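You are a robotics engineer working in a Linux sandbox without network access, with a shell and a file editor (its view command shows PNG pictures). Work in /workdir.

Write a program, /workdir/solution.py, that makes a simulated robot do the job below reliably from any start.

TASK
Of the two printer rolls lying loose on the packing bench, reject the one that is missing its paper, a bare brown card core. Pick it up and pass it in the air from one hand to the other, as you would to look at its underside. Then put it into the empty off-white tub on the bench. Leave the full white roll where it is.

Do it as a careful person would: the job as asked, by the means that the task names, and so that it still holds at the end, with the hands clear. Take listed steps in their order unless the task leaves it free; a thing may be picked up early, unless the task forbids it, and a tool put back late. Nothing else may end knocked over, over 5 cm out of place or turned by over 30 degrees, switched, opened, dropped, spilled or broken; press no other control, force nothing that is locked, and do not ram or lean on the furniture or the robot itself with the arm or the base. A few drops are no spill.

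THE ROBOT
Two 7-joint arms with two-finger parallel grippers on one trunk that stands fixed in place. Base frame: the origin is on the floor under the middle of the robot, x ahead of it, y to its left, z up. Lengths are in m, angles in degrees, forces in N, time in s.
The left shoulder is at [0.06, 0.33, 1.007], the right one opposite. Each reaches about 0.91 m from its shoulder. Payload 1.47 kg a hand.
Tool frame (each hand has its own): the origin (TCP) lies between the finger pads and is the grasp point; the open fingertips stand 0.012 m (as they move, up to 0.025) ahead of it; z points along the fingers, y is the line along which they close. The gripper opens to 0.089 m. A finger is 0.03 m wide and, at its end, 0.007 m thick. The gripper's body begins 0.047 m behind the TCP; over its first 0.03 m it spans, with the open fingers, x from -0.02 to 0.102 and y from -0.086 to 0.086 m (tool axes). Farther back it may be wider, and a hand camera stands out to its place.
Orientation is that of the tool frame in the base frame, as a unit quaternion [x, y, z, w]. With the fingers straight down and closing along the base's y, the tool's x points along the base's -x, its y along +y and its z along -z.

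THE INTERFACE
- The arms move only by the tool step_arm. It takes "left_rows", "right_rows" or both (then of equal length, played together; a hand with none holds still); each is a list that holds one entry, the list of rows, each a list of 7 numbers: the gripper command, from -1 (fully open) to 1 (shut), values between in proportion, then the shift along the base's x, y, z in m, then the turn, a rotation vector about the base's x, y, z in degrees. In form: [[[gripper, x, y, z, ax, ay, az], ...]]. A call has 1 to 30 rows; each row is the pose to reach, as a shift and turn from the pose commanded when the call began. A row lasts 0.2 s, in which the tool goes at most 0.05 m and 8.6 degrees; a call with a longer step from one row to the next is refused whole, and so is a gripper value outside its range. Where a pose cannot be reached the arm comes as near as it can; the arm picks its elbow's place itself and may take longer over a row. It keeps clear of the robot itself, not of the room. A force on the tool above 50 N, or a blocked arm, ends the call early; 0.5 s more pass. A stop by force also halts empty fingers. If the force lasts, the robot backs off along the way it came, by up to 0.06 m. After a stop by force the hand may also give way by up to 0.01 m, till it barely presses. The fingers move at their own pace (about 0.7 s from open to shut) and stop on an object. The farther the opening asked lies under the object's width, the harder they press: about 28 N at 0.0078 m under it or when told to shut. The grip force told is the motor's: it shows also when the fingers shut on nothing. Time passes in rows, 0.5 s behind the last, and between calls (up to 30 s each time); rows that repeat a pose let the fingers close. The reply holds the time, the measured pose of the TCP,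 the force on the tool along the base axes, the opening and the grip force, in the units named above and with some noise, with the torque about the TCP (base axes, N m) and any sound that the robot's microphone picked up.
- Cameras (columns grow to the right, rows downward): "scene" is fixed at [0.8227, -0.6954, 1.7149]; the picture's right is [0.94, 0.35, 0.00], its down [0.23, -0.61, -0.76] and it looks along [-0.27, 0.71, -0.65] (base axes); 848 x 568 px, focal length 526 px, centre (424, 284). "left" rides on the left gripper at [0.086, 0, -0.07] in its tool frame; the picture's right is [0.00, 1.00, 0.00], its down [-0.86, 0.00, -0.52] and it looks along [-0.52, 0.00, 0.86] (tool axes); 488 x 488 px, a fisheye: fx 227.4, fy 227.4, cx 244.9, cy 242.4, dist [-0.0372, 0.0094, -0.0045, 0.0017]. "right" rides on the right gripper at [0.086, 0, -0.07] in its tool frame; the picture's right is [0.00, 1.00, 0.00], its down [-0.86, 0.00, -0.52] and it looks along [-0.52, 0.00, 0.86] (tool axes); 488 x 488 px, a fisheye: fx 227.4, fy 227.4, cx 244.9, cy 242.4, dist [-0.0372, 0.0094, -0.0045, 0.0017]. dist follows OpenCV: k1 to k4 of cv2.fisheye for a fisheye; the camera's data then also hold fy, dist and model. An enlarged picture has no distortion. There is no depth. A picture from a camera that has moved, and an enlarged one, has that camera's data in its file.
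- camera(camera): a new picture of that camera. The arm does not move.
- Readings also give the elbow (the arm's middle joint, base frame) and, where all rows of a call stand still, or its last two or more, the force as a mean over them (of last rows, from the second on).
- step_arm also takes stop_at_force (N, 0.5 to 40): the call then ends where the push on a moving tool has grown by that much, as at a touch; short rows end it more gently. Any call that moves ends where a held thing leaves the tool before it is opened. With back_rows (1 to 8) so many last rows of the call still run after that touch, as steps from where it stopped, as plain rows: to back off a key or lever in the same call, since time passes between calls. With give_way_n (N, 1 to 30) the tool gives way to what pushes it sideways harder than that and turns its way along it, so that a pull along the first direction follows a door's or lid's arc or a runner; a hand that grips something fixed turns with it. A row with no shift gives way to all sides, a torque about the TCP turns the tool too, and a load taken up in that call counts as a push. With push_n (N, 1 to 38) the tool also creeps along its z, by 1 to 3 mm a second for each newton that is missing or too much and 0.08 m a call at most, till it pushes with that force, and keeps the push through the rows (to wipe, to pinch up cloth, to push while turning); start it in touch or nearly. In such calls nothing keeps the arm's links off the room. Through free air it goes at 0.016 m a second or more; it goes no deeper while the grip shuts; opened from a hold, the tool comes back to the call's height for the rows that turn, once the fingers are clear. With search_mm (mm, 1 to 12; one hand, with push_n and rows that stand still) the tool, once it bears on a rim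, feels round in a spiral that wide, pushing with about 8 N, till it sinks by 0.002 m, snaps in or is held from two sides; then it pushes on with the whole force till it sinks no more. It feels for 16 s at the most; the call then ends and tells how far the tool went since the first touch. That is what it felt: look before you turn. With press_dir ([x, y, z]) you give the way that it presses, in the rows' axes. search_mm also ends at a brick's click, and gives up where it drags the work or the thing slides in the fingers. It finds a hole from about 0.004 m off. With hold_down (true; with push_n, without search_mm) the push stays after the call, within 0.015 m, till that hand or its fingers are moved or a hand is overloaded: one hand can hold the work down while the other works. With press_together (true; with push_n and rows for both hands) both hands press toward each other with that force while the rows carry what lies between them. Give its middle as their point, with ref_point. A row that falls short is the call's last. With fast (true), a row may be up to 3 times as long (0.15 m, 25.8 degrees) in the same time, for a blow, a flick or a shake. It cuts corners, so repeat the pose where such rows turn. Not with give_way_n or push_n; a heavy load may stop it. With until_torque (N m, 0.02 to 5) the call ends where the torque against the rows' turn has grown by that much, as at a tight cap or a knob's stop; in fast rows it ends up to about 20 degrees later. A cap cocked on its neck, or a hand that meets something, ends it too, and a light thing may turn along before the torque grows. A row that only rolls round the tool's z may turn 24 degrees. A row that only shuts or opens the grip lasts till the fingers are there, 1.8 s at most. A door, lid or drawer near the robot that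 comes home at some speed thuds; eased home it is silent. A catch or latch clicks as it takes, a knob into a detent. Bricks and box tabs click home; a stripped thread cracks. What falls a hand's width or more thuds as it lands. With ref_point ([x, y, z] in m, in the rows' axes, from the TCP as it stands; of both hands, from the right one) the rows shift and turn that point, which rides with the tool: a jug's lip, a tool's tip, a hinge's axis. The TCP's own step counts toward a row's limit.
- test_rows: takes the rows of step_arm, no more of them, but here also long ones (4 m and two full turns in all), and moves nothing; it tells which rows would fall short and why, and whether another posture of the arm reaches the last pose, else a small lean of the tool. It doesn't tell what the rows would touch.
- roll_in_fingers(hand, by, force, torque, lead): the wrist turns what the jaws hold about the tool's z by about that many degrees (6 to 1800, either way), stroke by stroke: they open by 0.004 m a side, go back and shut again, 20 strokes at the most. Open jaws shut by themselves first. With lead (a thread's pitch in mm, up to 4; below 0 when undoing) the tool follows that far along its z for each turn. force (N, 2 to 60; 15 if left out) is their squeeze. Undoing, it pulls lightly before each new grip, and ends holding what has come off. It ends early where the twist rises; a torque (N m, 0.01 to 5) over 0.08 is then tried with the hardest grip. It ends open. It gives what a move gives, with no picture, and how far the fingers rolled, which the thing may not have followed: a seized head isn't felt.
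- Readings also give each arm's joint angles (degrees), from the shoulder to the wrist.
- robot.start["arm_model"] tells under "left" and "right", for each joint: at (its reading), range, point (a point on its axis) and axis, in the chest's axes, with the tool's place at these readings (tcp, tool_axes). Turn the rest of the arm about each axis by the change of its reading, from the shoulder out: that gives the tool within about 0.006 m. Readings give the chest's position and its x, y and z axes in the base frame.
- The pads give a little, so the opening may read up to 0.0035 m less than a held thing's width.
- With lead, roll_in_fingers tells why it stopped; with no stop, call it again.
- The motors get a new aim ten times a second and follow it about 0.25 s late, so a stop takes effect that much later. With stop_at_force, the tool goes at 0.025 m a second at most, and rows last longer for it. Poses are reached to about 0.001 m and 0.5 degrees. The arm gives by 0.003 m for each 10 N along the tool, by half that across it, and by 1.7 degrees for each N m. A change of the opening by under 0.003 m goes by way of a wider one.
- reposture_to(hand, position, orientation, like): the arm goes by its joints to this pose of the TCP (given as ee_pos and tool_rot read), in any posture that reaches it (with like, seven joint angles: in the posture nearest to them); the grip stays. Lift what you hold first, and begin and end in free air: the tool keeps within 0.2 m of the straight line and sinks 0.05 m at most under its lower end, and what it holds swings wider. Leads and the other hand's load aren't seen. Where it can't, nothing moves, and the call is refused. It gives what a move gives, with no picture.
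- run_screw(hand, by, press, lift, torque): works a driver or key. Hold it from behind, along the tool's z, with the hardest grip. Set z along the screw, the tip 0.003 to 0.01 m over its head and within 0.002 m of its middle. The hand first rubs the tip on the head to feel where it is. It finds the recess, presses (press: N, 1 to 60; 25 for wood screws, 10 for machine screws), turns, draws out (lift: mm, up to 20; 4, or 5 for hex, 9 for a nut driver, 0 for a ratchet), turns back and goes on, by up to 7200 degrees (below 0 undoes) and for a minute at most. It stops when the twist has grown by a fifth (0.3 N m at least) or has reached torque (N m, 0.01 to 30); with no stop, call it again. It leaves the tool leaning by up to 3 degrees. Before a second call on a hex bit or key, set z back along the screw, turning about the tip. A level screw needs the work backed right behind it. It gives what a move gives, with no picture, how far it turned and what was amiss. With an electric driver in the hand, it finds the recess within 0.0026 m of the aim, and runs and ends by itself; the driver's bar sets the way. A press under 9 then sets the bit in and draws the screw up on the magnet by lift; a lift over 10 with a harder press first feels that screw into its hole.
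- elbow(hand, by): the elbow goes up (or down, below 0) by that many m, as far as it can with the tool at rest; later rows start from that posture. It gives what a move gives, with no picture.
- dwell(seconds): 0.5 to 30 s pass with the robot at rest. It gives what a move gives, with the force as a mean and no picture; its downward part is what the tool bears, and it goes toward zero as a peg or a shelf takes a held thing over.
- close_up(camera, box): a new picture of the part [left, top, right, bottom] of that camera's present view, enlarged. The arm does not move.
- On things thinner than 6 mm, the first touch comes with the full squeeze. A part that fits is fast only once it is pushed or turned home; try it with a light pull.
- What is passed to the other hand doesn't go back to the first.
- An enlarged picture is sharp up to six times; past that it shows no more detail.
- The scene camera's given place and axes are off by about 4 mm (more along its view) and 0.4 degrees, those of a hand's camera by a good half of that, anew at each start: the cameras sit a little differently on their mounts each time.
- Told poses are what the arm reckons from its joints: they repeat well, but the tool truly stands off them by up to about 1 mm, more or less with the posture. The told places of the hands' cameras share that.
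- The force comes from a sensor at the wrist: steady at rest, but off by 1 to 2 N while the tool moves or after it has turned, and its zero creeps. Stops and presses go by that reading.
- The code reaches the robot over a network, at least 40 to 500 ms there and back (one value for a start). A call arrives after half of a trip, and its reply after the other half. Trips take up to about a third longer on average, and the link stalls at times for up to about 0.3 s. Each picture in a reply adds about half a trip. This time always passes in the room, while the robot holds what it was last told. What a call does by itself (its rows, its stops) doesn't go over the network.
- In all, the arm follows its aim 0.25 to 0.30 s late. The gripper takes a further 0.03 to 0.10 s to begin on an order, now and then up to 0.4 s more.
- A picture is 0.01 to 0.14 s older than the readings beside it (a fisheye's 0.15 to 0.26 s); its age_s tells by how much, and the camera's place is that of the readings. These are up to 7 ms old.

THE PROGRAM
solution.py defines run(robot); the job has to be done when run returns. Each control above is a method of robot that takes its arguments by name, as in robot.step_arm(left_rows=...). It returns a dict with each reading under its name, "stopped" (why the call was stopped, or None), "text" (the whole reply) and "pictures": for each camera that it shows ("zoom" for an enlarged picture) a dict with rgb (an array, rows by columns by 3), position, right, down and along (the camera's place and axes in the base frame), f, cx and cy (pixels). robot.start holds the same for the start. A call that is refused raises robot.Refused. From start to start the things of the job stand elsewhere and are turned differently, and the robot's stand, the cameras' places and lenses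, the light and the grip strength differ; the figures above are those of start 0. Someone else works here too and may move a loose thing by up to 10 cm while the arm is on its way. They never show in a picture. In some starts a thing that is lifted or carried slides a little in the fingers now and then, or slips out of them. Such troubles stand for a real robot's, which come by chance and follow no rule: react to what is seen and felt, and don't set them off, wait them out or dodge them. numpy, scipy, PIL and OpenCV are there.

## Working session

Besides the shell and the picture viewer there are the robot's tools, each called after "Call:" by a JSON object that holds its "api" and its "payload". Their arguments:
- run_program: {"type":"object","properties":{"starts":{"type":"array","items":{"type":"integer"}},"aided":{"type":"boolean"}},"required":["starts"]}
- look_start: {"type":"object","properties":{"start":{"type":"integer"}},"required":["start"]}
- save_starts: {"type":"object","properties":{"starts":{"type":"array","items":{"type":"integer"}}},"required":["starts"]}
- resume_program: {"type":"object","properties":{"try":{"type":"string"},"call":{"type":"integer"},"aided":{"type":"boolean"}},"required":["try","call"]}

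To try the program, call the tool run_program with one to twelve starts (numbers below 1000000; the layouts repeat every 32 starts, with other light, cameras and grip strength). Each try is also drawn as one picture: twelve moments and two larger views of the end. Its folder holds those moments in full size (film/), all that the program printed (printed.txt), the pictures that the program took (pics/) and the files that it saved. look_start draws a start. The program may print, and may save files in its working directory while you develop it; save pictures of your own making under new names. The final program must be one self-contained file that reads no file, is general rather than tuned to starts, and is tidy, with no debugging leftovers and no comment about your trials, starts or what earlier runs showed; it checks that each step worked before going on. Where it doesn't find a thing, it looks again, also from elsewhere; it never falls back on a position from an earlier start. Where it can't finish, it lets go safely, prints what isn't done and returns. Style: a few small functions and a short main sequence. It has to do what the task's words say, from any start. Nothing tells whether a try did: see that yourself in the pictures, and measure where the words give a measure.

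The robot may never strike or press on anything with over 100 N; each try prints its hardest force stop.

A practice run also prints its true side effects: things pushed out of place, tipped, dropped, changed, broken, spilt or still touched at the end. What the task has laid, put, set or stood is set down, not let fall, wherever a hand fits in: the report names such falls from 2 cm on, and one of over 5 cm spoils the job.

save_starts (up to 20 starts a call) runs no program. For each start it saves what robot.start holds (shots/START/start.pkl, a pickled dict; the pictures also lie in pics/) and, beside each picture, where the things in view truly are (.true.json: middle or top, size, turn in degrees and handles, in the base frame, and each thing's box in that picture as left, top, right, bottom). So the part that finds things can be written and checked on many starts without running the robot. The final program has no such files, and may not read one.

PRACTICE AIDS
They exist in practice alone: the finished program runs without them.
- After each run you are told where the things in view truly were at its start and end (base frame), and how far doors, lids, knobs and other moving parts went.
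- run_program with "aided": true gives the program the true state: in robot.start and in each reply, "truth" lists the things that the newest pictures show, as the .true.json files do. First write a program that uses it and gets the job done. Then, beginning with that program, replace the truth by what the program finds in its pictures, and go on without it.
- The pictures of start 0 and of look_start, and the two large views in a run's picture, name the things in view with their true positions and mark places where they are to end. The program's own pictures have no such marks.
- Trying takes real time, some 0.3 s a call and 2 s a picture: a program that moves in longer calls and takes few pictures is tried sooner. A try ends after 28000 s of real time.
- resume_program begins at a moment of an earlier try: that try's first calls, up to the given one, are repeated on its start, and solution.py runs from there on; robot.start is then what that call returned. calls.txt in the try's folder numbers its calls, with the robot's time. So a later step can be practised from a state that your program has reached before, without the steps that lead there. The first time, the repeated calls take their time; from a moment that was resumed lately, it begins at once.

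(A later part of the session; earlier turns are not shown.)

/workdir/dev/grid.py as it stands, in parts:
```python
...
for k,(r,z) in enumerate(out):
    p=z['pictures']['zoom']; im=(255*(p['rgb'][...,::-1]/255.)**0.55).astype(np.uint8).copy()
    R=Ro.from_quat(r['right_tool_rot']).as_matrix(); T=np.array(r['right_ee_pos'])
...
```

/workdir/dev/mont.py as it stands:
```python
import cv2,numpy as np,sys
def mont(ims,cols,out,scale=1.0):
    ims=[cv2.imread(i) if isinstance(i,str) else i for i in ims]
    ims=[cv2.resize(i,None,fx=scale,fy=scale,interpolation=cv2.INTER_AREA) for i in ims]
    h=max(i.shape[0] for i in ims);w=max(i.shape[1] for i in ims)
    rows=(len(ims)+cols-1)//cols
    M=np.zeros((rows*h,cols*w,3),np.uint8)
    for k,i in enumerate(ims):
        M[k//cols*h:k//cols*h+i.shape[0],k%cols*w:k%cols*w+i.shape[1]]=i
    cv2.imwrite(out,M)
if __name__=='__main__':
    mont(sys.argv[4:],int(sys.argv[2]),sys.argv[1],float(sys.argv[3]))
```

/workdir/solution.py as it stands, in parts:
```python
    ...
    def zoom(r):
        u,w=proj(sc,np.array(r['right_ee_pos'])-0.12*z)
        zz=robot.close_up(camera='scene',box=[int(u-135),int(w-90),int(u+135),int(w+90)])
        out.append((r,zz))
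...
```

View /workdir/dev/a.png

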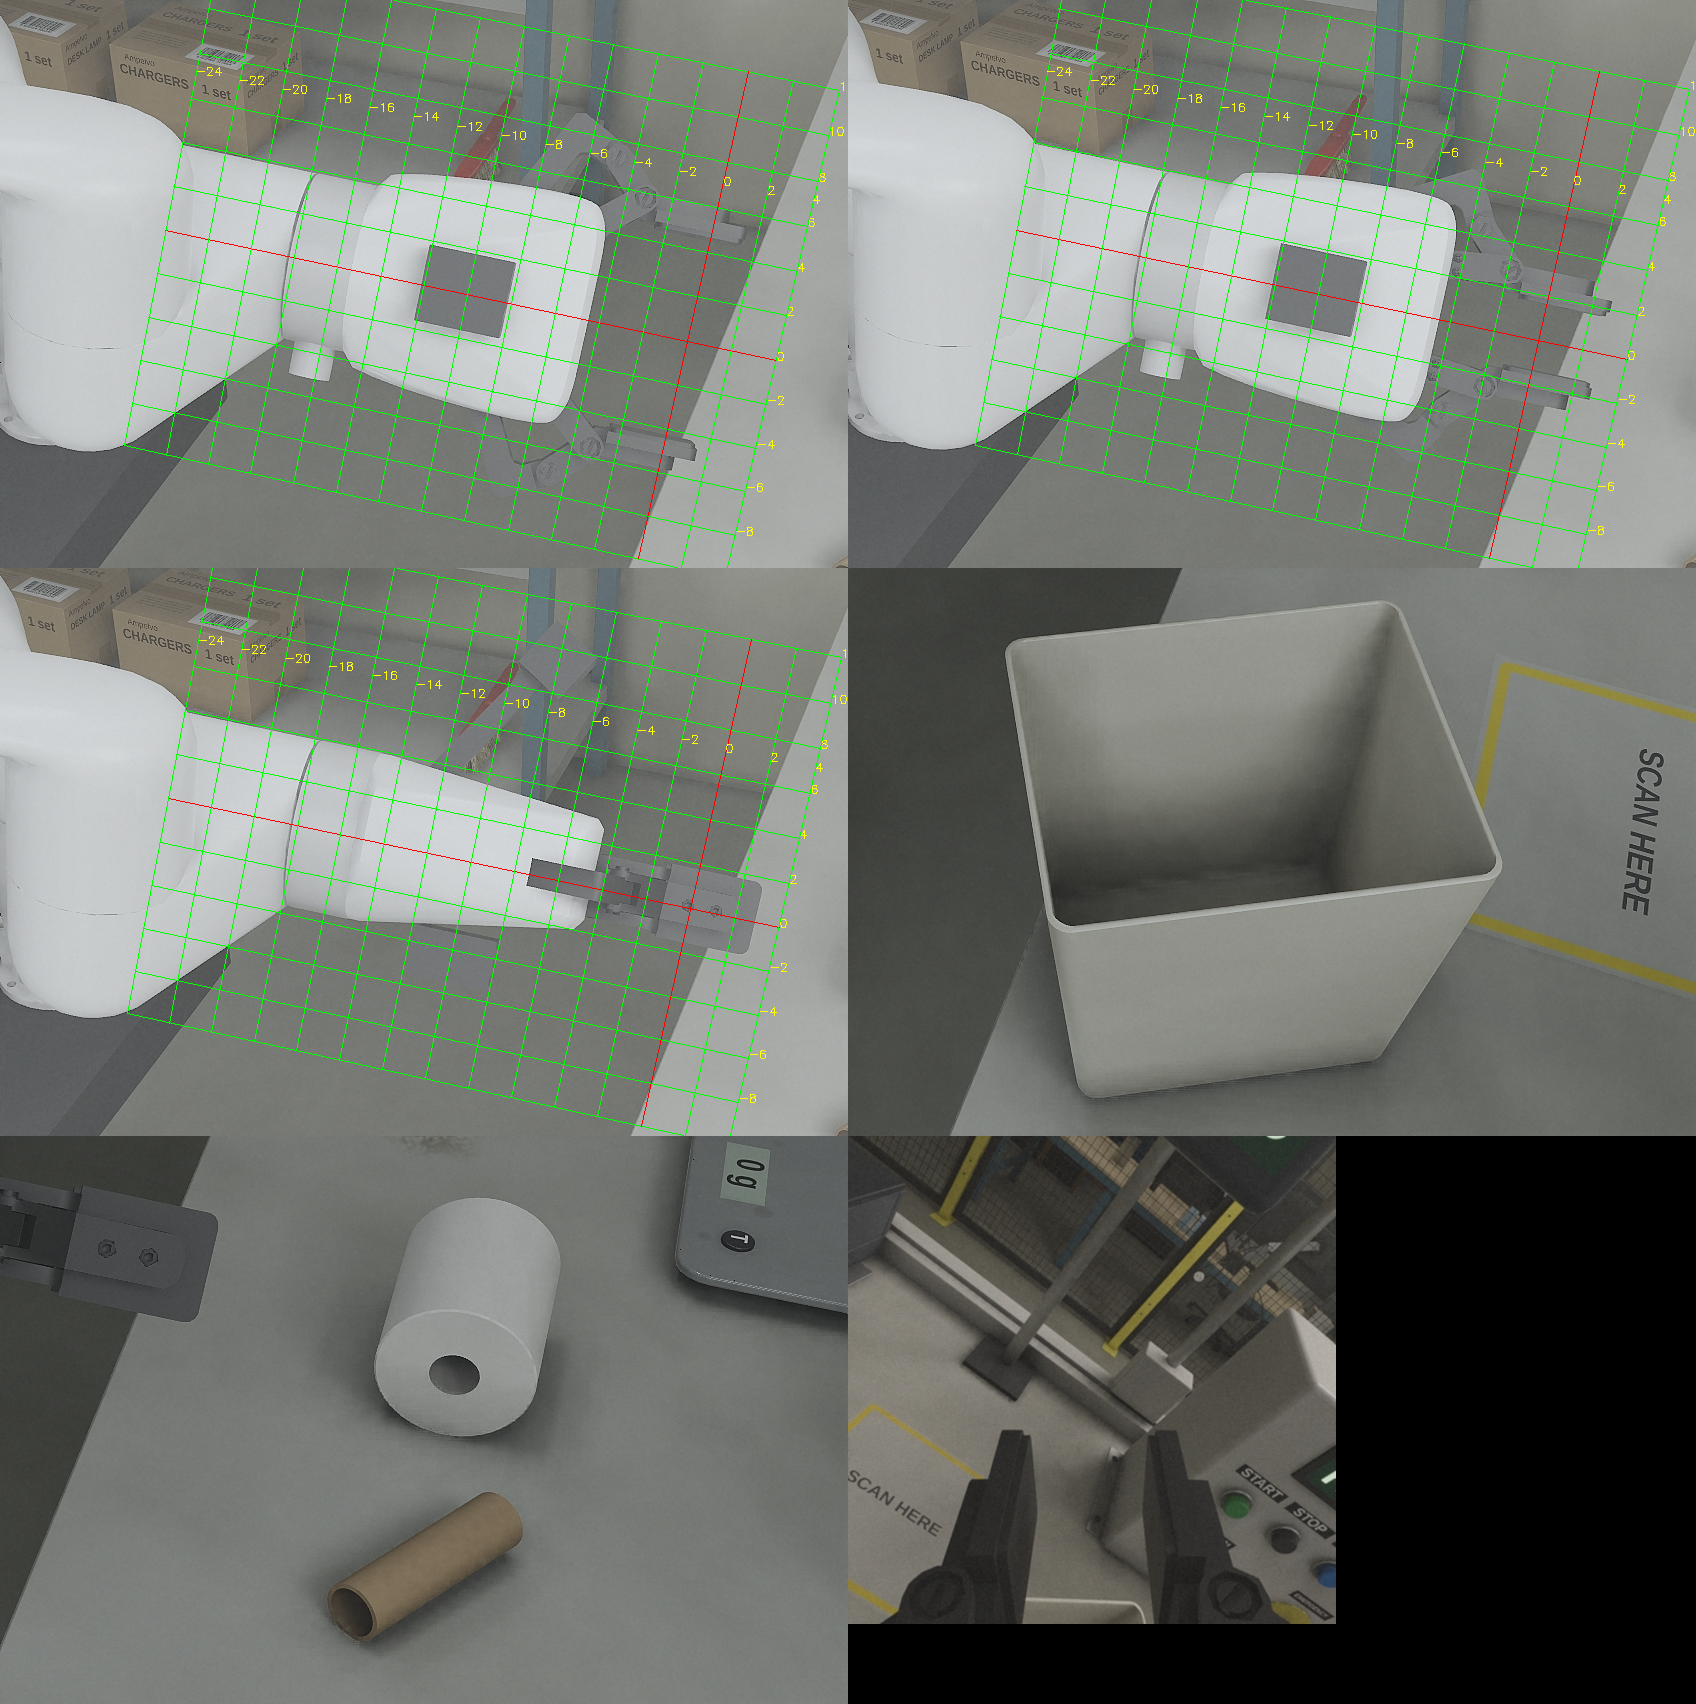

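```bash
cd /workdir; cat > dev/common.py <<'E'
import pickle,json,os,cv2,numpy as np
from mont import mont
STARTS=sorted(map(int,os.listdir('/workdir/shots')))
def load(i):
    s=pickle.load(open(f'/workdir/shots/{i}/start.pkl','rb'))
    t=json.load(open(f'/workdir/shots/{i}/pics/000_scene.true.json'))['things']
    return s,{('core' if 'core' in a['name'] else 'tub'):a for a in t}
def proj(p,P):
    d=np.asarray(P,float)-p['position']; x,y,z=d@p['right'],d@p['down'],d@p['along']
    if p.get('model')=='fisheye':
        r=np.hypot(x,y)+1e-12; th=np.arctan2(r,z); k=p['dist']
        s=th*(1+k[0]*th**2+k[1]*th**4+k[2]*th**6+k[3]*th**8)/r
    else: s=1/z
    return np.stack([p['cx']+p['f']*x*s,p['cy']+p.get('fy',p['f'])*y*s],-1)
def ray(p,u,v):
    d=p['along']+p['right']*(u-p['cx'])/p['f']+p['down']*(v-p['cy'])/p['f']; return d/np.linalg.norm(d)
def onz(p,u,v,z):
    d=ray(p,u,v); return p['position']+d*(z-p['position'][2])/d[2]
def tri(obs):
    A=np.zeros((3,3));b=np.zeros(3)
    for p,u,v in obs:
        d=ray(p,u,v);M=np.eye(3)-np.outer(d,d);A+=M;b+=M@p['position']
    X=np.linalg.solve(A,b); return X,[np.round(proj(p,X)-[u,v],1) for p,u,v in obs]
def top(p,z=0.88,res=0.004,xr=(0.4,1.4),yr=(-0.7,0.8)):
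    X,Y=np.meshgrid(np.arange(xr[1],xr[0],-res),np.arange(yr[1],yr[0],-res),indexing='ij')
    uv=proj(p,np.stack([X,Y,np.full_like(X,z)],-1)).astype(np.float32)
    return cv2.remap(p['rgb'][...,::-1].copy(),uv[...,0],uv[...,1],cv2.INTER_LINEAR)
E
cat > dev/t1.py <<'E'
from common import *
ims=[]
for i in range(20):
    s,t=load(i); im=top(s['pictures']['scene'])
    for k in t.values():
        c=k['centre']; a=np.radians(k['yaw']); R=np.array([[np.cos(a),-np.sin(a)],[np.sin(a),np.cos(a)]])
        q=(np.array([[1,1],[1,-1],[-1,-1],[-1,1]])*np.array(k['size'][:2])/2)@R.T+c[:2]
        cv2.polylines(im,[np.int32(np.c_[(0.8-q[:,1])/.004,(1.4-q[:,0])/.004])],True,(255,0,255))
    cv2.putText(im,str(i),(5,20),0,0.6,(0,255,255)); ims.append(im)
mont(ims,4,'dev/a.png')
mont([f'shots/{i}/pics/000_scene.png' for i in (0,32,1,33)],2,'dev/b.png')
E
python3 dev/t1.py
```

```text
(no output)
```

View /workdir/dev/a.png

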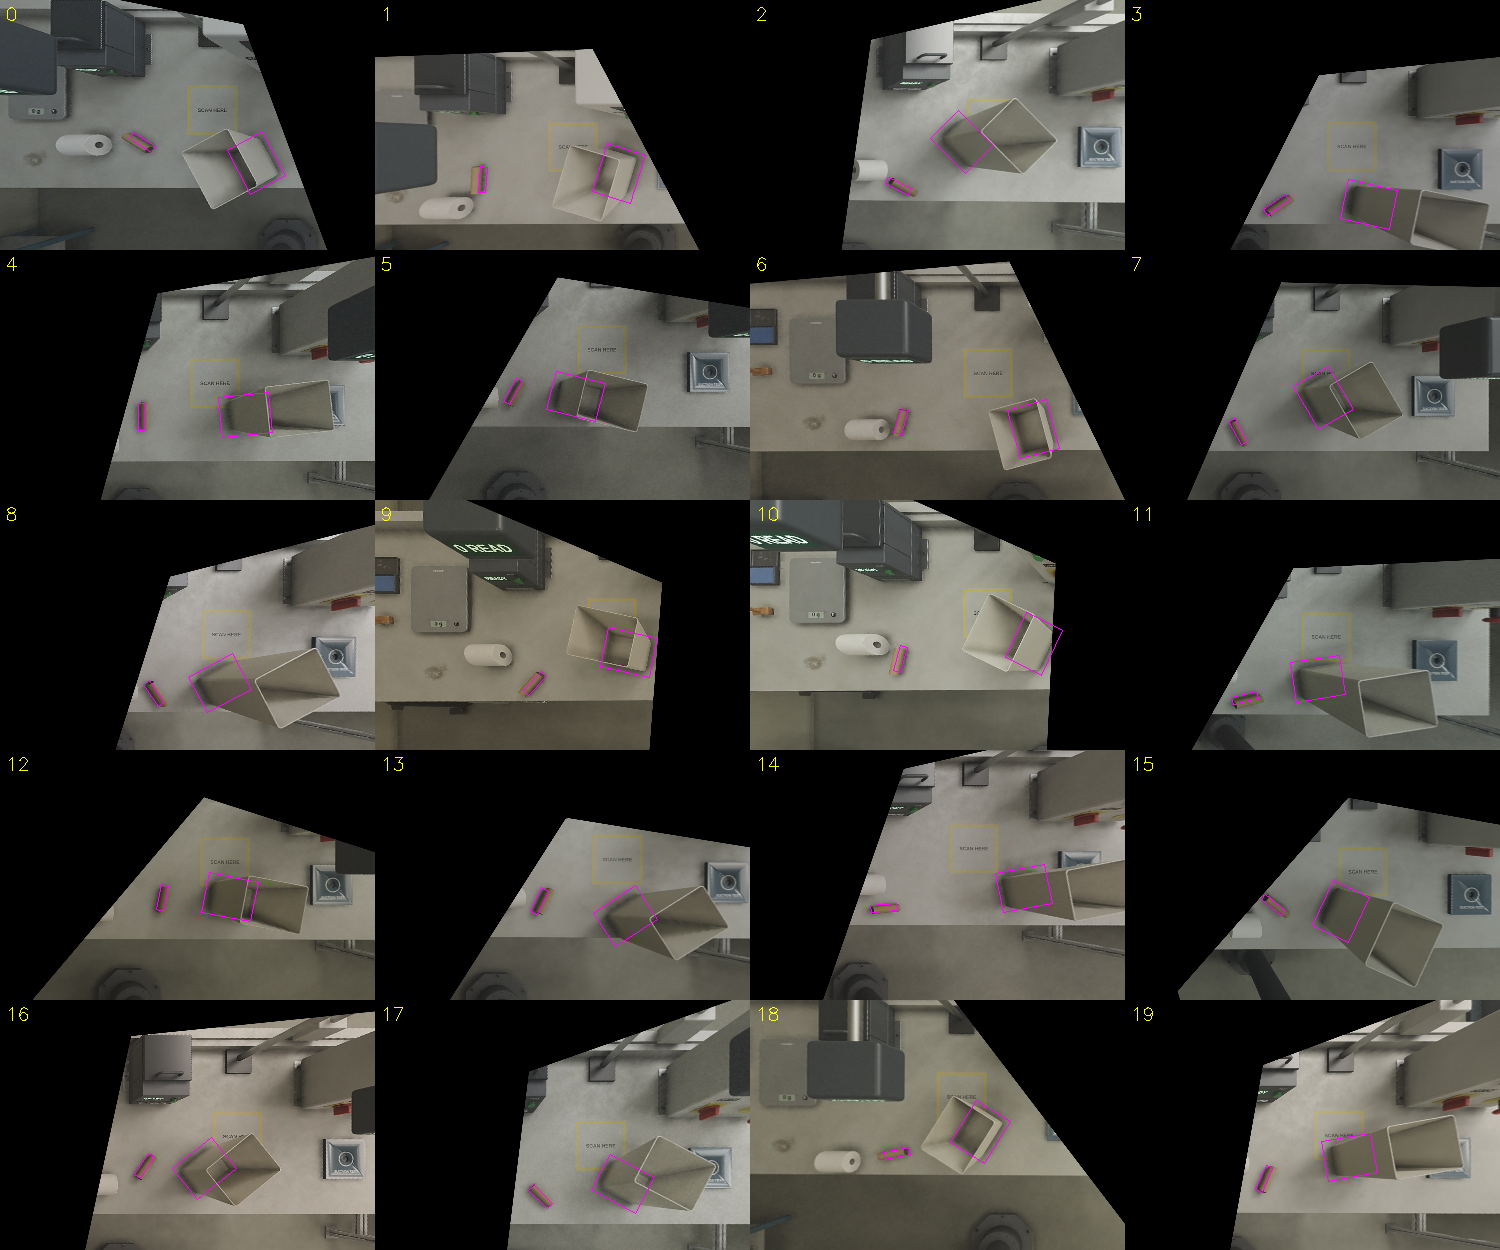

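View /workdir/dev/b.png

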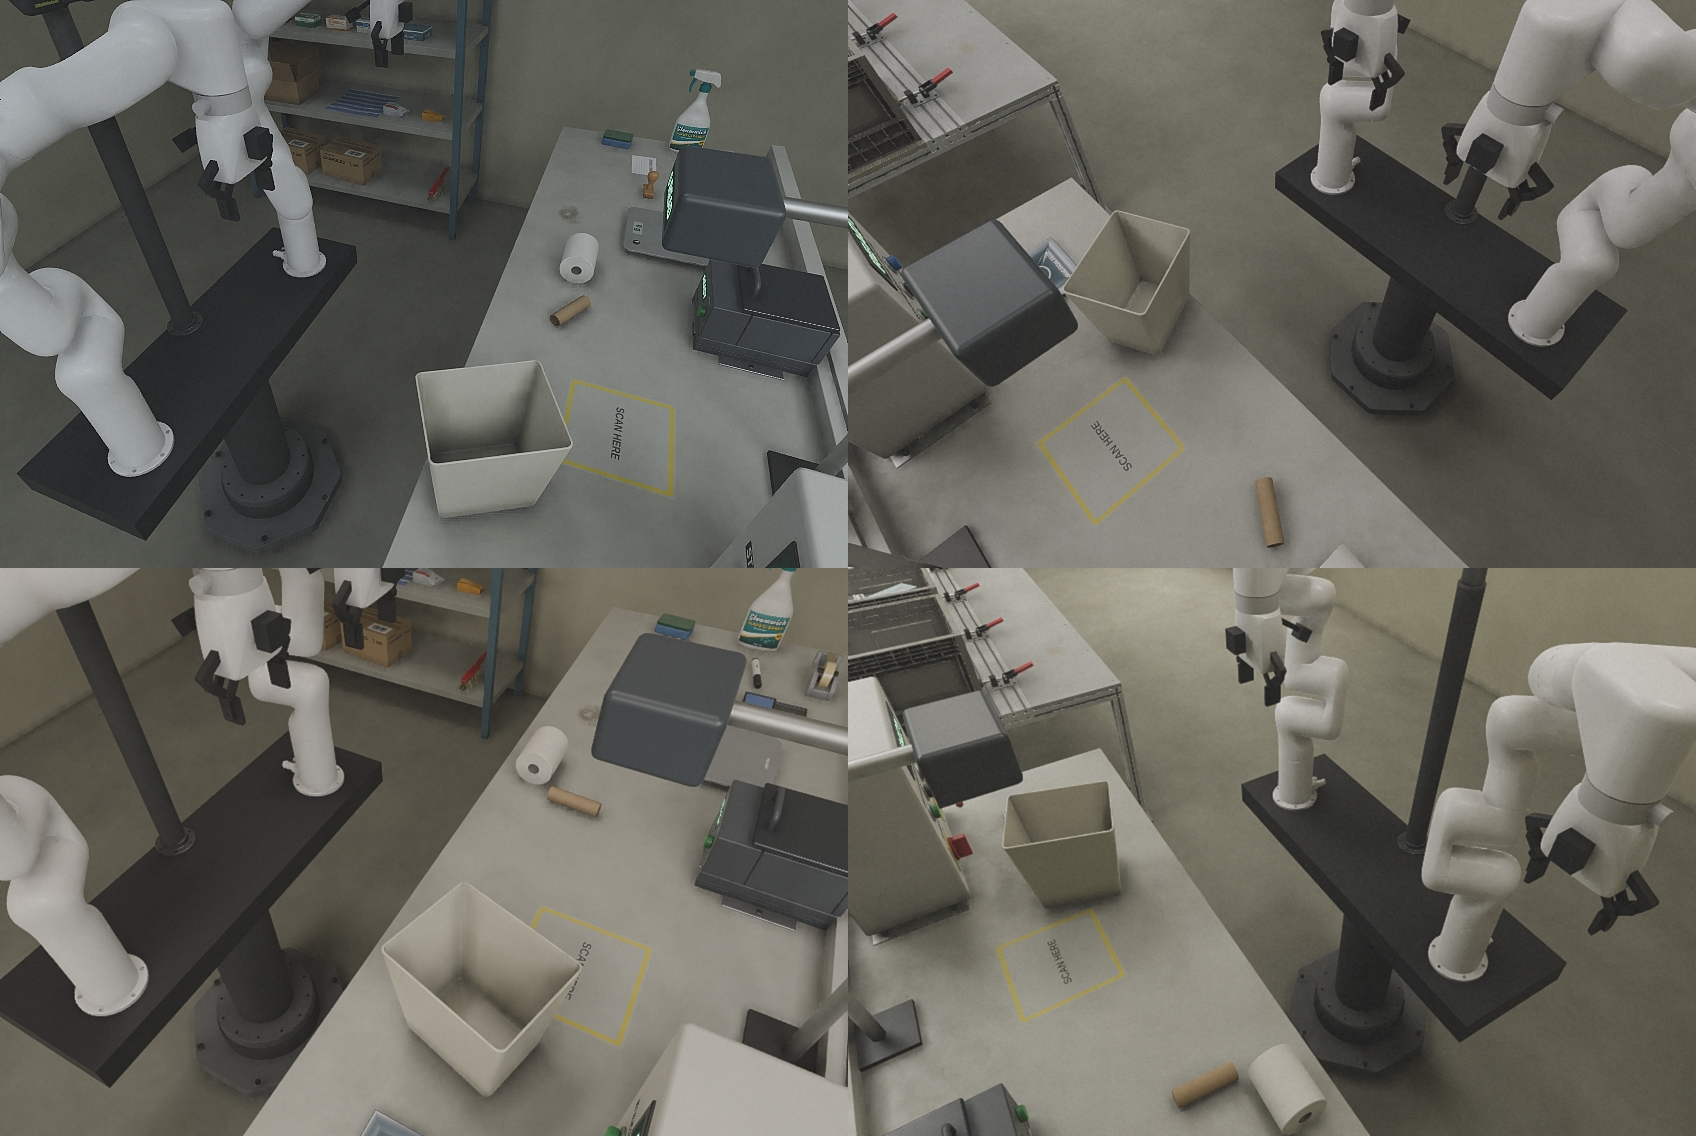

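```bash
cd /workdir; cat > dev/t2.py <<'E'
from common import *
np.set_printoptions(precision=4,suppress=True)
P={i:load(i)[0]['pictures']['scene'] for i in (0,32,1,33)}
print('arm entry',tri([(P[0],785,207),(P[32],84,328)]))
print('arm entry',tri([(P[1],730,715-568),(P[33],908-848,755-568)]))
print('top back +y corner',tri([(P[0],772,157),(P[32],955-848,352)]))
print('top back -y corner',tri([(P[0],783,210),(P[32],897-848,265)]))
print('top front -y corner',tri([(P[0],668,200),(P[32],1000-848,219)]))
print('top front +y corner',tri([(P[0],680,149),(P[32],1062-848,290)]))
for z in (1.28,1.3,1.32): print(onz(P[0],661,250,z), onz(P[32],1078-848,326,z),onz(P[32],992-848,386,z))
print('edge',onz(P[0],384,567,.88),onz(P[0],563,127,.88),onz(P[32],1072-848,178,.88))
print('square',[onz(P[32],u-848,v,.88) for u,v in((1127,377),(1184,448),(1096,523),(1039,444))])
print('printer',onz(P[0],693,347,.88),'stamp',onz(P[0],650,197,.88),'ctl',onz(P[32],990-848,398,.88))
import json,glob
f=sorted(glob.glob('runs/004_start0/pics/*zoom.json'))
z={k:np.array(v) for k,v in json.load(open(f[3])).items()}
a,b=onz(z,1082-848,1098-568,.88),onz(z,1384-848,1058-568,.88);print(a,b,np.linalg.norm(a-b))
c=[onz(z,u-848,v-568,1.08) for u,v in ((1054,936),(1506,880),(1396,598),(1003,640))];print(c,[np.linalg.norm(c[i]-c[i-1]) for i in range(4)],np.mean(c,0))
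z={k:np.array(v) for k,v in json.load(open(f[4])).items()}
a,b=onz(z,375,1368-1136,.92),onz(z,537,1380-1136,.92);print(a,b,np.linalg.norm(a-b))
a,b=onz(z,455,1310-1136,.96),onz(z,485,1199-1136,.96);print(a,b,np.linalg.norm(a-b))
E
python3 dev/t2.py
```

```text
arm entry (array([ 1.0294, -0.0497,  1.3799]), [array([-7.3, -0.1]), array([-8.2,  2.3])])
arm entry (array([0.8755, 0.0091, 1.3738]), [array([1.8, 0.2]), array([ 1.3, -0.3])])
top back +y corner (array([1.0166, 0.0182, 1.4096]), [array([-2.4,  0. ]), array([-3.2,  1.1])])
top back -y corner (array([ 1.0136, -0.1144,  1.4106]), [array([-1.3, -0. ]), array([-1.4,  0.3])])
top front -y corner (array([ 0.9043, -0.1122,  1.398 ]), [array([1.5, 0.3]), array([ 1.4, -0.6])])
top front +y corner (array([0.9104, 0.0204, 1.4022]), [array([-3. , -0.7]), array([-3.6,  1.9])])
[ 0.9259 -0.0366  1.28  ] [ 0.9057 -0.0182  1.28  ] [ 1.0187 -0.0177  1.28  ]
[ 0.9212 -0.0669  1.3   ] [ 0.9076 -0.0041  1.3   ] [ 1.0167 -0.0037  1.3   ]
[ 0.9164 -0.0972  1.32  ] [0.9096 0.0099 1.32  ] [1.0146 0.0103 1.32  ]
edge [ 0.6534 -0.4127  0.88  ] [0.6543 1.2548 0.88  ] [ 0.6466 -0.6792  0.88  ]
square [array([ 0.8601, -0.1342,  0.88  ]), array([0.8659, 0.0517, 0.88  ]), array([1.0508, 0.0494, 0.88  ]), array([ 1.0518, -0.1349,  0.88  ])]
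printer [1.0948 0.2271 0.88  ] stamp [0.9822 0.8406 0.88  ] ctl [ 1.0742 -0.2778  0.88  ]
[ 0.7075 -0.3131  0.88  ] [ 0.8475 -0.2386  0.88  ] 0.1586409235970173
[array([ 0.7016, -0.3439,  1.08  ]), array([ 0.8752, -0.251 ,  1.08  ]), array([ 0.7999, -0.1081,  1.08  ]), array([ 0.6239, -0.2027,  1.08  ])] [np.float64(0.16110919285728986), np.float64(0.19685866260364893), np.float64(0.161533015345428), np.float64(0.19974221450661694)] [ 0.7501 -0.2264  1.08  ]
[0.7848 0.3429 0.92  ] [0.8632 0.3618 0.92  ] 0.08063774833908552
[0.8164 0.3507 0.96  ] [0.8176 0.4534 0.96  ] 0.10267315213673242
```

```bash
cd /workdir; cat > dev/t3.py <<'E'
from common import *
from scipy.spatial.transform import Rotation as Ro
from scipy.optimize import minimize
np.set_printoptions(precision=3,suppress=True,linewidth=200)
m=load(0)[0]['arm_model']['right']; pt=np.array(m['point'])
print(np.linalg.norm(pt[3]-pt[0]),np.linalg.norm(pt[4]-pt[3]),(pt[4]-m['tcp']))
def frustum(a,b,n=6):
    o=[]
    for s in np.linspace(0,1,n):
        x0,x1,y,z=np.array(a)*(1-s)+np.array(b)*s
        o+=[[x,yy,z] for x in (x0,x1) for yy in (-y,y)]
    return o
H=np.array(frustum((-.016,.016,.028,.025),(-.016,.016,.038,-.025),4)+frustum((-.007,.007,.04,-.022),(-.007,.007,.072,-.05),3)
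 +frustum((-.022,.022,.052,-.048),(-.038,.038,.04,-.15),14)+frustum((-.058,-.03,.018,-.083),(-.058,-.03,.018,-.124),6)+frustum((.073,.11,.014,-.062),(.073,.11,.014,-.098),3)+frustum((.03,.03,.008,-.11),(.08,.08,.008,-.08),6))
def tubd(Q,c,yaw):
    q=Q[:,:2]-c; cs,sn=np.cos(yaw),np.sin(yaw)
    u,v=np.abs(q@[cs,sn]),np.abs(q@[-sn,cs]); dz=Q[:,2]-1.08; sh=0.1*np.minimum(dz,0)
    ins=np.minimum(.097+sh-u,.077+sh-v)
    return np.where(dz>0,np.hypot(np.maximum(ins,0),dz),np.where(ins>0,ins,np.maximum(ins,dz)))
S=np.array([.06,-.33,1.007])
def stretch(T,z):
    P=T-0.247*z-S; al=P@z; return np.hypot(al,np.sqrt(P@P-al*al)-0.076)
rng=np.random.default_rng(0)
for i in (18,2,5,7,14,12,10,20,22,15,0,3):
    t=load(i)[1]['tub']; c=np.array(t['centre'][:2]); yaw=np.radians(t['yaw']); az=np.arctan2(c[1]-S[1],c[0]-S[0])
    print(i,'%.3f'%np.linalg.norm(c-S[:2]),round(np.degrees(yaw-az)%180))
    for gam in (-40,-20,0,20):
        g=np.radians(gam); a=np.array([np.sin(g),0,np.cos(g)])
        def pose(x): return x[:3]/10,Ro.from_euler('ZYXZ',[az,-x[3],np.pi+x[4],x[5]]).as_matrix()
        def cost(x):
            T,R=pose(x); return 10*(T+R@a*0.098)[2]
        def con(x):
            T,R=pose(x); C=T+np.outer([0,.05,.098],R@a)
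            return 10*np.r_[tubd(H@R.T+T,c,yaw)-.007,tubd(C,c,yaw)-.017,0.642-stretch(T,R[:,2]),C[2,2]-.885]
        best=[]
        for r0 in (-2.2,-1.5,-.7,0,.7,1.5,2.2,3):
            r=minimize(cost,np.r_[c*10,10.5,.6,0,r0],constraints={'type':'ineq','fun':con},method='SLSQP')
            if con(r.x).min()>-.01: best.append((round(r.fun/10-.885,3),tuple(np.degrees(r.x[3:]).round().tolist())))
        print('   ',gam,sorted(set(best))[:3])
E
time python3 dev/t3.py
```

```text
0.2976858411144205 0.3511301895308918 [-0.057 -0.051  0.247]
18 0.838 134Traceback (most recent call last):
  File "/workdir/dev/t3.py", line 37, in <module>
    r=minimize(cost,np.r_[c*10,10.5,.6,0,r0],constraints={'type':'ineq','fun':con},method='SLSQP')
    res = _minimize_slsqp(fun, x0, args, jac, bounds,
                          constraints, callback=callback, **options)
    mieq = sum(map(len, [np.atleast_1d(c['fun'](x, *c['args']))
                                       ~~~~~~~~^^^^^^^^^^^^^^^
  File "/workdir/dev/t3.py", line 33, in con
    T,R=pose(x); C=T+np.outer([0,.05,.098],R@a)
        ~~~~^^^
  File "/workdir/dev/t3.py", line 29, in pose
    def pose(x): return x[:3]/10,Ro.from_euler('ZYXZ',[az,-x[3],np.pi+x[4],x[5]]).as_matrix()
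                                 ~~~~~~~~~~~~~^^^^^^^^^^^^^^^^^^^^^^^^^^^^^^^^^^^
  File "scipy/spatial/transform/_rotation.pyx", line 1413, in scipy.spatial.transform._rotation.Rotation.from_euler
ValueError: Expected axis specification to be a non-empty string of upto 3 characters, got ZYXZ

real	0m0.842s
user	0m0.764s
sys	0m0.150s
```

```bash
cd /workdir; sed -i "s/Ro.from_euler('ZYXZ',\[az,-x\[3\],np.pi+x\[4\],x\[5\]\]).as_matrix()/(Ro.from_euler('ZYX',[az,-x[3],np.pi+x[4]])*Ro.from_euler('Z',x[5])).as_matrix()/" dev/t3.py; export OMP_NUM_THREADS=1; time python3 dev/t3.py
```

```text
0.2976858411144205 0.3511301895308918 [-0.057 -0.051  0.247]
18 0.838 134
    -40 [(np.float64(0.072), (38.0, 7.0, 9.0)), (np.float64(0.073), (36.0, -5.0, -4.0)), (np.float64(0.073), (36.0, -0.0, -12.0))]
    -20 [(np.float64(0.075), (35.0, -0.0, -30.0)), (np.float64(0.076), (36.0, -0.0, -12.0)), (np.float64(0.076), (38.0, 7.0, 9.0))]
    0 [(np.float64(0.086), (35.0, -5.0, -33.0)), (np.float64(0.09), (36.0, -0.0, -12.0)), (np.float64(0.1), (42.0, -4.0, 77.0))]
    20 [(np.float64(0.101), (31.0, 2.0, -133.0)), (np.float64(0.102), (38.0, -17.0, -48.0)), (np.float64(0.102), (41.0, -6.0, 106.0))]
2 0.822 25
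    -40 [(np.float64(0.059), (38.0, -7.0, 23.0)), (np.float64(0.062), (28.0, 4.0, -20.0)), (np.float64(0.064), (35.0, -1.0, 32.0))]
    -20 [(np.float64(0.06), (26.0, -9.0, -15.0)), (np.float64(0.063), (28.0, 9.0, -13.0)), (np.float64(0.063), (35.0, 7.0, 29.0))]
    0 [(np.float64(0.063), (32.0, 15.0, 69.0)), (np.float64(0.074), (35.0, 7.0, 29.0)), (np.float64(0.075), (28.0, 10.0, -14.0))]
    20 [(np.float64(0.068), (32.0, 15.0, 69.0)), (np.float64(0.082), (34.0, 5.0, -95.0)), (np.float64(0.093), (31.0, -13.0, -36.0))]
5 0.821 53
    -40 [(np.float64(0.066), (35.0, -2.0, -21.0)), (np.float64(0.067), (31.0, -3.0, 26.0)), (np.float64(0.067), (34.0, 10.0, 7.0))]
    -20 [(np.float64(0.063), (29.0, 1.0, 25.0)), (np.float64(0.069), (34.0, 11.0, 8.0)), (np.float64(0.073), (38.0, -1.0, -14.0))]
    0 [(np.float64(0.073), (29.0, 5.0, 26.0)), (np.float64(0.079), (36.0, 11.0, 61.0)), (np.float64(0.082), (34.0, 11.0, 8.0))]
    20 [(np.float64(0.09), (35.0, 13.0, 54.0)), (np.float64(0.091), (36.0, -0.0, -96.0)), (np.float64(0.093), (25.0, 3.0, 136.0))]
7 0.820 6
    -40 [(np.float64(0.06), (25.0, 8.0, -5.0)), (np.float64(0.061), (28.0, 8.0, -15.0)), (np.float64(0.064), (39.0, -4.0, 40.0))]
    -20 [(np.float64(0.056), (25.0, -3.0, -5.0)), (np.float64(0.057), (25.0, 8.0, -6.0)), (np.float64(0.061), (37.0, -9.0, 83.0))]
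    0 [(np.float64(0.063), (35.0, 5.0, 85.0)), (np.float64(0.067), (25.0, 8.0, -6.0)), (np.float64(0.072), (36.0, 8.0, -86.0))]
    20 [(np.float64(0.075), (37.0, -6.0, 82.0)), (np.float64(0.083), (36.0, -0.0, 107.0)), (np.float64(0.083), (36.0, 4.0, -88.0))]
14 0.787 99
    -40 [(np.float64(0.049), (34.0, -16.0, 36.0)), (np.float64(0.054), (23.0, 1.0, -1.0)), (np.float64(0.058), (32.0, 6.0, -51.0))]
    -20 [(np.float64(0.048), (21.0, 3.0, -8.0)), (np.float64(0.053), (20.0, 11.0, -9.0)), (np.float64(0.059), (31.0, 0.0, -53.0))]
    0 [(np.float64(0.054), (21.0, 1.0, -8.0)), (np.float64(0.054), (21.0, 3.0, -8.0)), (np.float64(0.085), (18.0, 3.0, 172.0))]
    20 [(np.float64(0.072), (21.0, 0.0, -8.0)), (np.float64(0.077), (31.0, -5.0, 105.0)), (np.float64(0.08), (18.0, 2.0, -187.0))]
12 0.780 63
    -40 [(np.float64(0.01), (29.0, 12.0, -14.0)), (np.float64(0.044), (27.0, -5.0, 67.0)), (np.float64(0.053), (21.0, -6.0, 15.0))]
    -20 [(np.float64(0.03), (29.0, 8.0, 1.0)), (np.float64(0.043), (25.0, -6.0, -42.0)), (np.float64(0.045), (19.0, -1.0, 24.0))]
    0 [(np.float64(0.038), (28.0, 16.0, 27.0)), (np.float64(0.049), (18.0, 4.0, 24.0)), (np.float64(0.053), (26.0, 6.0, -90.0))]
    20 [(np.float64(0.032), (27.0, 5.0, -79.0)), (np.float64(0.042), (24.0, -7.0, -88.0)), (np.float64(0.062), (24.0, 13.0, 51.0))]
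10 0.764 154
    -40 [(np.float64(0.0), (25.0, -17.0, 56.0)), (np.float64(-0.0), (27.0, 5.0, -12.0)), (np.float64(0.0), (28.0, -21.0, 58.0))]
    -20 [(np.float64(0.0), (23.0, -16.0, 56.0)), (np.float64(0.0), (23.0, 7.0, -9.0)), (np.float64(0.0), (24.0, -15.0, 56.0))]
    0 [(np.float64(0.0), (18.0, 3.0, -11.0)), (np.float64(0.0), (19.0, 6.0, -7.0)), (np.float64(0.004), (22.0, -13.0, 56.0))]
    20 [(np.float64(0.014), (19.0, 4.0, 54.0)), (np.float64(0.039), (20.0, -8.0, 59.0)), (np.float64(0.04), (15.0, 19.0, 53.0))]
20 0.762 49
    -40 [(np.float64(-0.0), (28.0, 5.0, -6.0)), (np.float64(0.0), (28.0, 6.0, -2.0)), (np.float64(-0.0), (28.0, 7.0, -4.0))]
    -20 [(np.float64(0.0), (20.0, -2.0, -18.0)), (np.float64(0.0), (28.0, 4.0, -2.0)), (np.float64(0.0), (29.0, 11.0, -6.0))]
    0 [(np.float64(0.0), (22.0, 13.0, -11.0)), (np.float64(0.004), (20.0, 5.0, -76.0)), (np.float64(0.033), (17.0, -8.0, -77.0))]
    20 [(np.float64(0.015), (20.0, 5.0, -76.0)), (np.float64(0.029), (16.0, -17.0, -75.0)), (np.float64(0.043), (13.0, 17.0, 44.0))]
22 0.746 1
    -40 [(np.float64(0.0), (16.0, 13.0, -30.0)), (np.float64(0.0), (20.0, -13.0, 29.0)), (np.float64(0.0), (23.0, -17.0, 37.0))]
    -20 [(np.float64(0.0), (13.0, 13.0, -29.0)), (np.float64(0.0), (14.0, -13.0, 28.0)), (np.float64(0.0), (20.0, 11.0, -37.0))]
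    0 [(np.float64(0.0), (12.0, -9.0, 30.0)), (np.float64(0.0), (13.0, 11.0, -33.0)), (np.float64(0.0), (18.0, 13.0, -31.0))]
    20 [(np.float64(0.005), (12.0, -9.0, 31.0)), (np.float64(0.005), (12.0, 9.0, -33.0)), (np.float64(0.047), (5.0, 16.0, -0.0))]
15 0.743 134
    -40 [(np.float64(0.0), (20.0, -26.0, 76.0)), (np.float64(0.0), (20.0, -25.0, 76.0)), (np.float64(0.0), (21.0, -4.0, 9.0))]
    -20 [(np.float64(-0.0), (14.0, 7.0, 14.0)), (np.float64(0.0), (16.0, 0.0, 16.0)), (np.float64(-0.0), (18.0, -23.0, 76.0))]
    0 [(np.float64(0.0), (14.0, 4.0, 17.0)), (np.float64(0.004), (14.0, -7.0, 75.0)), (np.float64(0.027), (13.0, 13.0, -87.0))]
    20 [(np.float64(0.003), (12.0, 1.0, 14.0)), (np.float64(0.007), (12.0, 14.0, 72.0)), (np.float64(0.012), (13.0, -1.0, 75.0))]
0 0.697 19
    -40 [(np.float64(0.0), (10.0, 15.0, -50.0)), (np.float64(0.0), (16.0, 23.0, -57.0)), (np.float64(0.0), (26.0, -0.0, 17.0))]
    -20 [(np.float64(0.0), (2.0, 14.0, -52.0)), (np.float64(0.0), (14.0, 23.0, -59.0)), (np.float64(0.0), (26.0, -9.0, 19.0))]
    0 [(np.float64(-0.0), (0.0, -9.0, 11.0)), (np.float64(0.0), (15.0, 18.0, -50.0)), (np.float64(0.0), (17.0, 18.0, -50.0))]
    20 [(np.float64(0.003), (-2.0, 9.0, -51.0)), (np.float64(0.003), (4.0, -8.0, 11.0)), (np.float64(0.007), (11.0, 14.0, 190.0))]
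3 0.545 61
    -40 [(np.float64(0.0), (-16.0, -10.0, 152.0)), (np.float64(0.0), (-5.0, 28.0, -105.0)), (np.float64(0.0), (-1.0, -31.0, 78.0))]
    -20 [(np.float64(0.0), (-17.0, -17.0, 154.0)), (np.float64(0.0), (-7.0, 26.0, -105.0)), (np.float64(0.0), (-4.0, 28.0, -106.0))]
    0 [(np.float64(0.0), (-13.0, -7.0, 152.0)), (np.float64(0.0), (-1.0, 13.0, -94.0)), (np.float64(0.0), (-0.0, 25.0, -95.0))]
    20 [(np.float64(0.003), (-8.0, 5.0, -93.0)), (np.float64(0.003), (8.0, -5.0, 87.0)), (np.float64(0.003), (9.0, -3.0, -31.0))]
real	0m9.034s
user	0m8.882s
sys	0m0.112s
```

```bash
cd /workdir; cat > solution.py <<'E'
import numpy as np, pickle
from scipy.spatial.transform import Rotation as Ro
def frame(z,x):
    z=np.array(z,float);z/=np.linalg.norm(z);x=np.array(x,float);x=x-z*(x@z);x/=np.linalg.norm(x);return np.c_[x,np.cross(z,x),z]
class B:
    def __init__(s,robot): s.r=robot; s.s=robot.start; s.g={'left':-1,'right':-1}
    def move(s,h,p=None,R=None,gap=None,v=0.04,**k):
        p0=np.array(s.s[h+'_ee_pos']);R0=Ro.from_quat(s.s[h+'_tool_rot'])
        d=np.zeros(3) if p is None else np.array(p)-p0
        w=np.zeros(3) if R is None else (Ro.from_matrix(R)*R0.inv()).as_rotvec(degrees=True)
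        if gap is not None: s.g[h]=float(np.clip(1-2*gap/0.0887,-1,1))
        n=int(max(np.linalg.norm(d)/v,np.linalg.norm(w)/7))+1
        s.s=s.r.step_arm(**{h+'_rows':[[[s.g[h],*(d*(i+1)/n),*(w*(i+1)/n)] for i in range(n)]]},**k)
        q=s.s
        print(h,q['time_s'],q['stopped'],q[h+'_ee_pos'],None if p is None else np.round(p,4),q[h+'_joint angles'],q[h+'_contact_force'],q['left_finger_gap'],q['left_finger_force'],q['right_finger_gap'],q['right_finger_force'],[l for l in q['text'].split('\n') if not l.startswith(('left','right','chest','time'))], q['truth'][:1])
def run(robot):
    b=B(robot); core,tub=robot.start['truth'][:2]
    c=np.array(core['centre']); a=np.radians(core['yaw']); ax=np.array([np.cos(a),np.sin(a),0]); Z=np.array([0,0,1.])
    R=frame(-Z,ax); g=c+0.02*ax+0.014*Z
    b.move('left',g+0.2*Z,R); robot.camera(camera='left')
    b.move('left',g+0.06*Z,R,gap=0.055); robot.camera(camera='left')
    b.move('left',g,R,v=0.01); b.move('left',gap=0.023); robot.camera(camera='left')
    b.move('left',g+0.22*Z,R); robot.camera(camera='left')
    end=c+0.22*Z-0.052*ax; Rr=frame(ax,Z)
    b.s=robot.reposture_to(hand='right',position=list(end-0.15*ax),orientation=list(Ro.from_matrix(Rr).as_quat()),like=[40,0,0,70,0,30,0]); print(b.s['right_joint angles'])
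    b.move('right',end-0.06*ax,Rr,gap=0.055); robot.camera(camera='right')
    b.move('right',end+0.0*ax,Rr,v=0.01); robot.camera(camera='right'); robot.camera(camera='scene')
    b.move('right',gap=0.023); b.move('left',gap=0.06); b.move('left',g+0.3*Z); b.move('left',[0.45,0.35,1.25]); robot.camera(camera='right')
    t=np.array(tub['centre']); a=np.radians(tub['yaw']); ax=np.array([np.cos(a),np.sin(a),0])
    b.move('right',[t[0],t[1],1.22],frame(-Z+[0.3,0,0],ax)); robot.camera(camera='right')
    b.move('right',[t[0]-0.02*ax[0],t[1]-0.02*ax[1],1.09],frame(-Z,ax)); robot.camera(camera='right'); robot.camera(camera='scene')
    b.move('right',gap=0.045); robot.camera(camera='right')
    b.move('right',[t[0],t[1],1.18],frame(-Z+[0.3,0,0],ax)); robot.camera(camera='right')
E
```

```text
(no output)
```

Call:
{"api": "run_program", "payload": {"starts": [17], "aided": true}}

```text
start 17: the program crashed; ended at 7 s after 5 calls; force stops 0; side effects: none; picture: runs/005_start17/film.png
truly, at the start (base frame, m): spent card core middle [0.613, 0.138, 0.895], turned 45.0 degrees; white tub middle [0.665, -0.191, 0.98], turned 62.0 degrees
truly, at the end (base frame, m): spent card core middle [0.613, 0.138, 0.895], turned 45.0 degrees; white tub middle [0.665, -0.191, 0.98], turned 62.0 degrees; paper roll middle [0.62, 0.423, 0.92], turned -90.0 degrees
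left 4.7 None [0.4668, 0.1286, 1.1995] [0.6271 0.1521 1.109 ] [175.3, -72.4, -27.4, 69.0, -92.7, 153.7, -175.3] [1.0, -1.4, 0.4] 0.089 0.0 0.089 0.1 [] [{'name': 'spent card core', 'centre': [0.613, 0.138, 0.895], 'size': [0.104, 0.029, 0.029], 'yaw': 45.0, 'tilt': 17, 'foot_top_z': [0.876, 0.913]}]
left 6.1 None [0.4664, 0.1289, 1.1986] [0.6271 0.1521 0.969 ] [175.2, -72.6, -27.5, 69.3, -92.6, 153.7, -175.1] [0.9, -1.6, 0.3] 0.0547 0.1 0.089 0.0 [] [{'name': 'spent card core', 'centre': [0.613, 0.138, 0.895], 'size': [0.104, 0.029, 0.029], 'yaw': 45.0, 'tilt': 17, 'foot_top_z': [0.876, 0.913]}]
Traceback (most recent call last):
  File "solution.py", line 22, in run
    b.move('left',g,R,v=0.01); b.move('left',gap=0.023); robot.camera(camera='left')
    ~~~~~~^^^^^^^^^^^^^^^^^^^
  File "solution.py", line 13, in move
    s.s=s.r.step_arm(**{h+'_rows':[[[s.g[h],*(d*(i+1)/n),*(w*(i+1)/n)] for i in range(n)]]},**k)
        ~~~~~~~~~~~~^^^^^^^^^^^^^^^^^^^^^^^^^^^^^^^^^^^^^^^^^^^^^^^^^^^^^^^^^^^^^^^^^^^^^^^^^^^^
Refused: the rows must be a list of 1 to 30 entries
```

```bash
cd /workdir; python3 - <<'E'
s=open('solution.py').read()
s=s.replace("b.move('left',g+0.2*Z,R); robot","b.s=robot.reposture_to(hand='left',position=list(g+0.2*Z),orientation=list(Ro.from_matrix(R).as_quat()),like=[-15,20,0,80,0,80,0]); print(b.s['left_joint angles']); robot")
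open('solution.py','w').write(s)
E
```

```text
(no output)
```

Call:
{"api": "run_program", "payload": {"starts": [17], "aided": true}}

```text
start 17: the program ran to its end; ended at 41 s after 29 calls; force stops 0; side effects: none; picture: runs/006_start17/film.png
truly, at the start (base frame, m): spent card core middle [0.613, 0.138, 0.895], turned 45.0 degrees; white tub middle [0.665, -0.191, 0.98], turned 62.0 degrees
truly, at the end (base frame, m): spent card core middle [0.657, -0.209, 0.936], turned -62.0 degrees; white tub middle [0.665, -0.191, 0.98], turned 62.0 degrees; start button middle [0.91, -0.41, 1.075], slid to -0.0 (shut 0.0, open 0.005); paper roll middle [0.62, 0.423, 0.92], turned -90.0 degrees; stop button middle [0.91, -0.485, 1.075], slid to -0.0 (shut 0.0, open 0.005); main switch middle [0.905, -0.43, 0.96], turned to 90.0 degrees (shut 0.0, open 90.0)
truly, parts that move: print button slides from 0 (shut) to 5 (open) mm: -0 at the start, -0 to -0 on the way, -0 at the end; main switch turns from 0 (shut) to 90 (open) degrees: 90 at the start, 90 to 90 on the way, 90 at the end; start button slides from 0 (shut) to 5 (open) mm: -0 at the start, -0 to -0 on the way, -0 at the end; stop button slides from 0 (shut) to 5 (open) mm: -0 at the start, -0 to -0 on the way, -0 at the end; reset button slides from 0 (shut) to 5 (open) mm: -0 at the start, -0 to -0 on the way, -0 at the end
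core', 'centre': [0.613, 0.137, 1.116], 'size': [0.104, 0.029, 0.029], 'yaw': 45.0, 'tilt': 19, 'foot_top_z': [1.097, 1.135]}]
right 25.1 None [0.5757, 0.1002, 1.1152] None [160.4, -68.0, -86.1, 119.6, 15.6, -54.7, -80.8] [0.0, -0.3, 0.0] 0.0285 15.3 0.0288 15.9 [] [{'name': 'spent card core', 'centre': [0.613, 0.138, 1.116], 'size': [0.104, 0.029, 0.029], 'yaw': 45.0, 'tilt': 19, 'foot_top_z': [1.097, 1.135]}]
left 26.5 None [0.6271, 0.152, 1.1294] None [29.3, 33.8, -24.5, 45.0, 13.6, 103.3, 56.8] [-0.8, 2.2, -0.7] 0.0602 0.1 0.0288 16.8 [] [{'name': 'spent card core', 'centre': [0.613, 0.138, 1.116], 'size': [0.104, 0.029, 0.029], 'yaw': 45.0, 'tilt': 19, 'foot_top_z': [1.097, 1.135]}]
left 27.7 None [0.6271, 0.1532, 1.1511] [0.6271 0.1521 1.209 ] [22.3, 44.1, -21.6, 21.5, 16.4, 115.4, 58.6] [-0.8, 2.2, -0.9] 0.0602 0.1 0.0288 16.6 [] [{'name': 'spent card core', 'centre': [0.613, 0.138, 1.116], 'size': [0.104, 0.029, 0.029], 'yaw': 45.0, 'tilt': 19, 'foot_top_z': [1.097, 1.135]}]
left 31.1 None [0.45, 0.3489, 1.2503] [0.45 0.35 1.25] [25.6, -6.8, -24.7, 75.4, -3.1, 110.7, 45.0] [-0.9, 2.8, -0.5] 0.0602 0.1 0.0288 16.4 [] [{'name': 'spent card core', 'centre': [0.613, 0.138, 1.116], 'size': [0.104, 0.029, 0.029], 'yaw': 45.0, 'tilt': 19, 'foot_top_z': [1.097, 1.135]}]
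right 34.8 None [0.6651, -0.1894, 1.2198] [ 0.665 -0.191  1.22 ] [39.3, 36.7, -61.0, 39.3, 35.0, 98.8, -61.7] [-0.1, 0.0, 0.0] 0.0602 0.1 0.0288 16.5 [] [{'name': 'spent card core', 'centre': [0.681, -0.189, 1.17], 'size': [0.104, 0.029, 0.029], 'yaw': 1.0, 'tilt': 88, 'foot_top_z': [1.115, 1.224]}]
right 36.8 None [0.6555, -0.2092, 1.0909] [ 0.6556 -0.2087  1.09  ] [39.7, 41.7, -59.5, 51.6, 35.8, 101.4, -66.0] [0.1, -0.4, 0.2] 0.0602 0.0 0.0288 16.4 [] [{'name': 'spent card core', 'centre': [0.656, -0.208, 1.038], 'size': [0.104, 0.029, 0.029], 'yaw': 46.0, 'tilt': 90, 'foot_top_z': [0.986, 1.09]}]
right 38.9 None [0.6559, -0.2093, 1.0905] None [39.7, 41.7, -59.5, 51.7, 35.8, 101.4, -66.0] [0.2, 0.1, 0.0] 0.0602 0.1 0.0451 0.1 ['heard: thud'] [{'name': 'spent card core', 'centre': [0.657, -0.209, 0.936], 'size': [0.104, 0.029, 0.029], 'yaw': -19.0, 'tilt': 90, 'foot_top_z': [0.884, 0.988]}]
right 40.6 None [0.6649, -0.1922, 1.1798] [ 0.665 -0.191  1.18 ] [51.1, 32.3, -64.4, 57.9, 30.0, 88.2, -63.8] [0.3, -0.5, -0.7] 0.0602 0.1 0.0451 0.0 [] [{'name': 'spent card core', 'centre': [0.657, -0.209, 0.936], 'size': [0.104, 0.029, 0.029], 'yaw': -62.0, 'tilt': 90, 'foot_top_z': [0.884, 0.988]}]
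```

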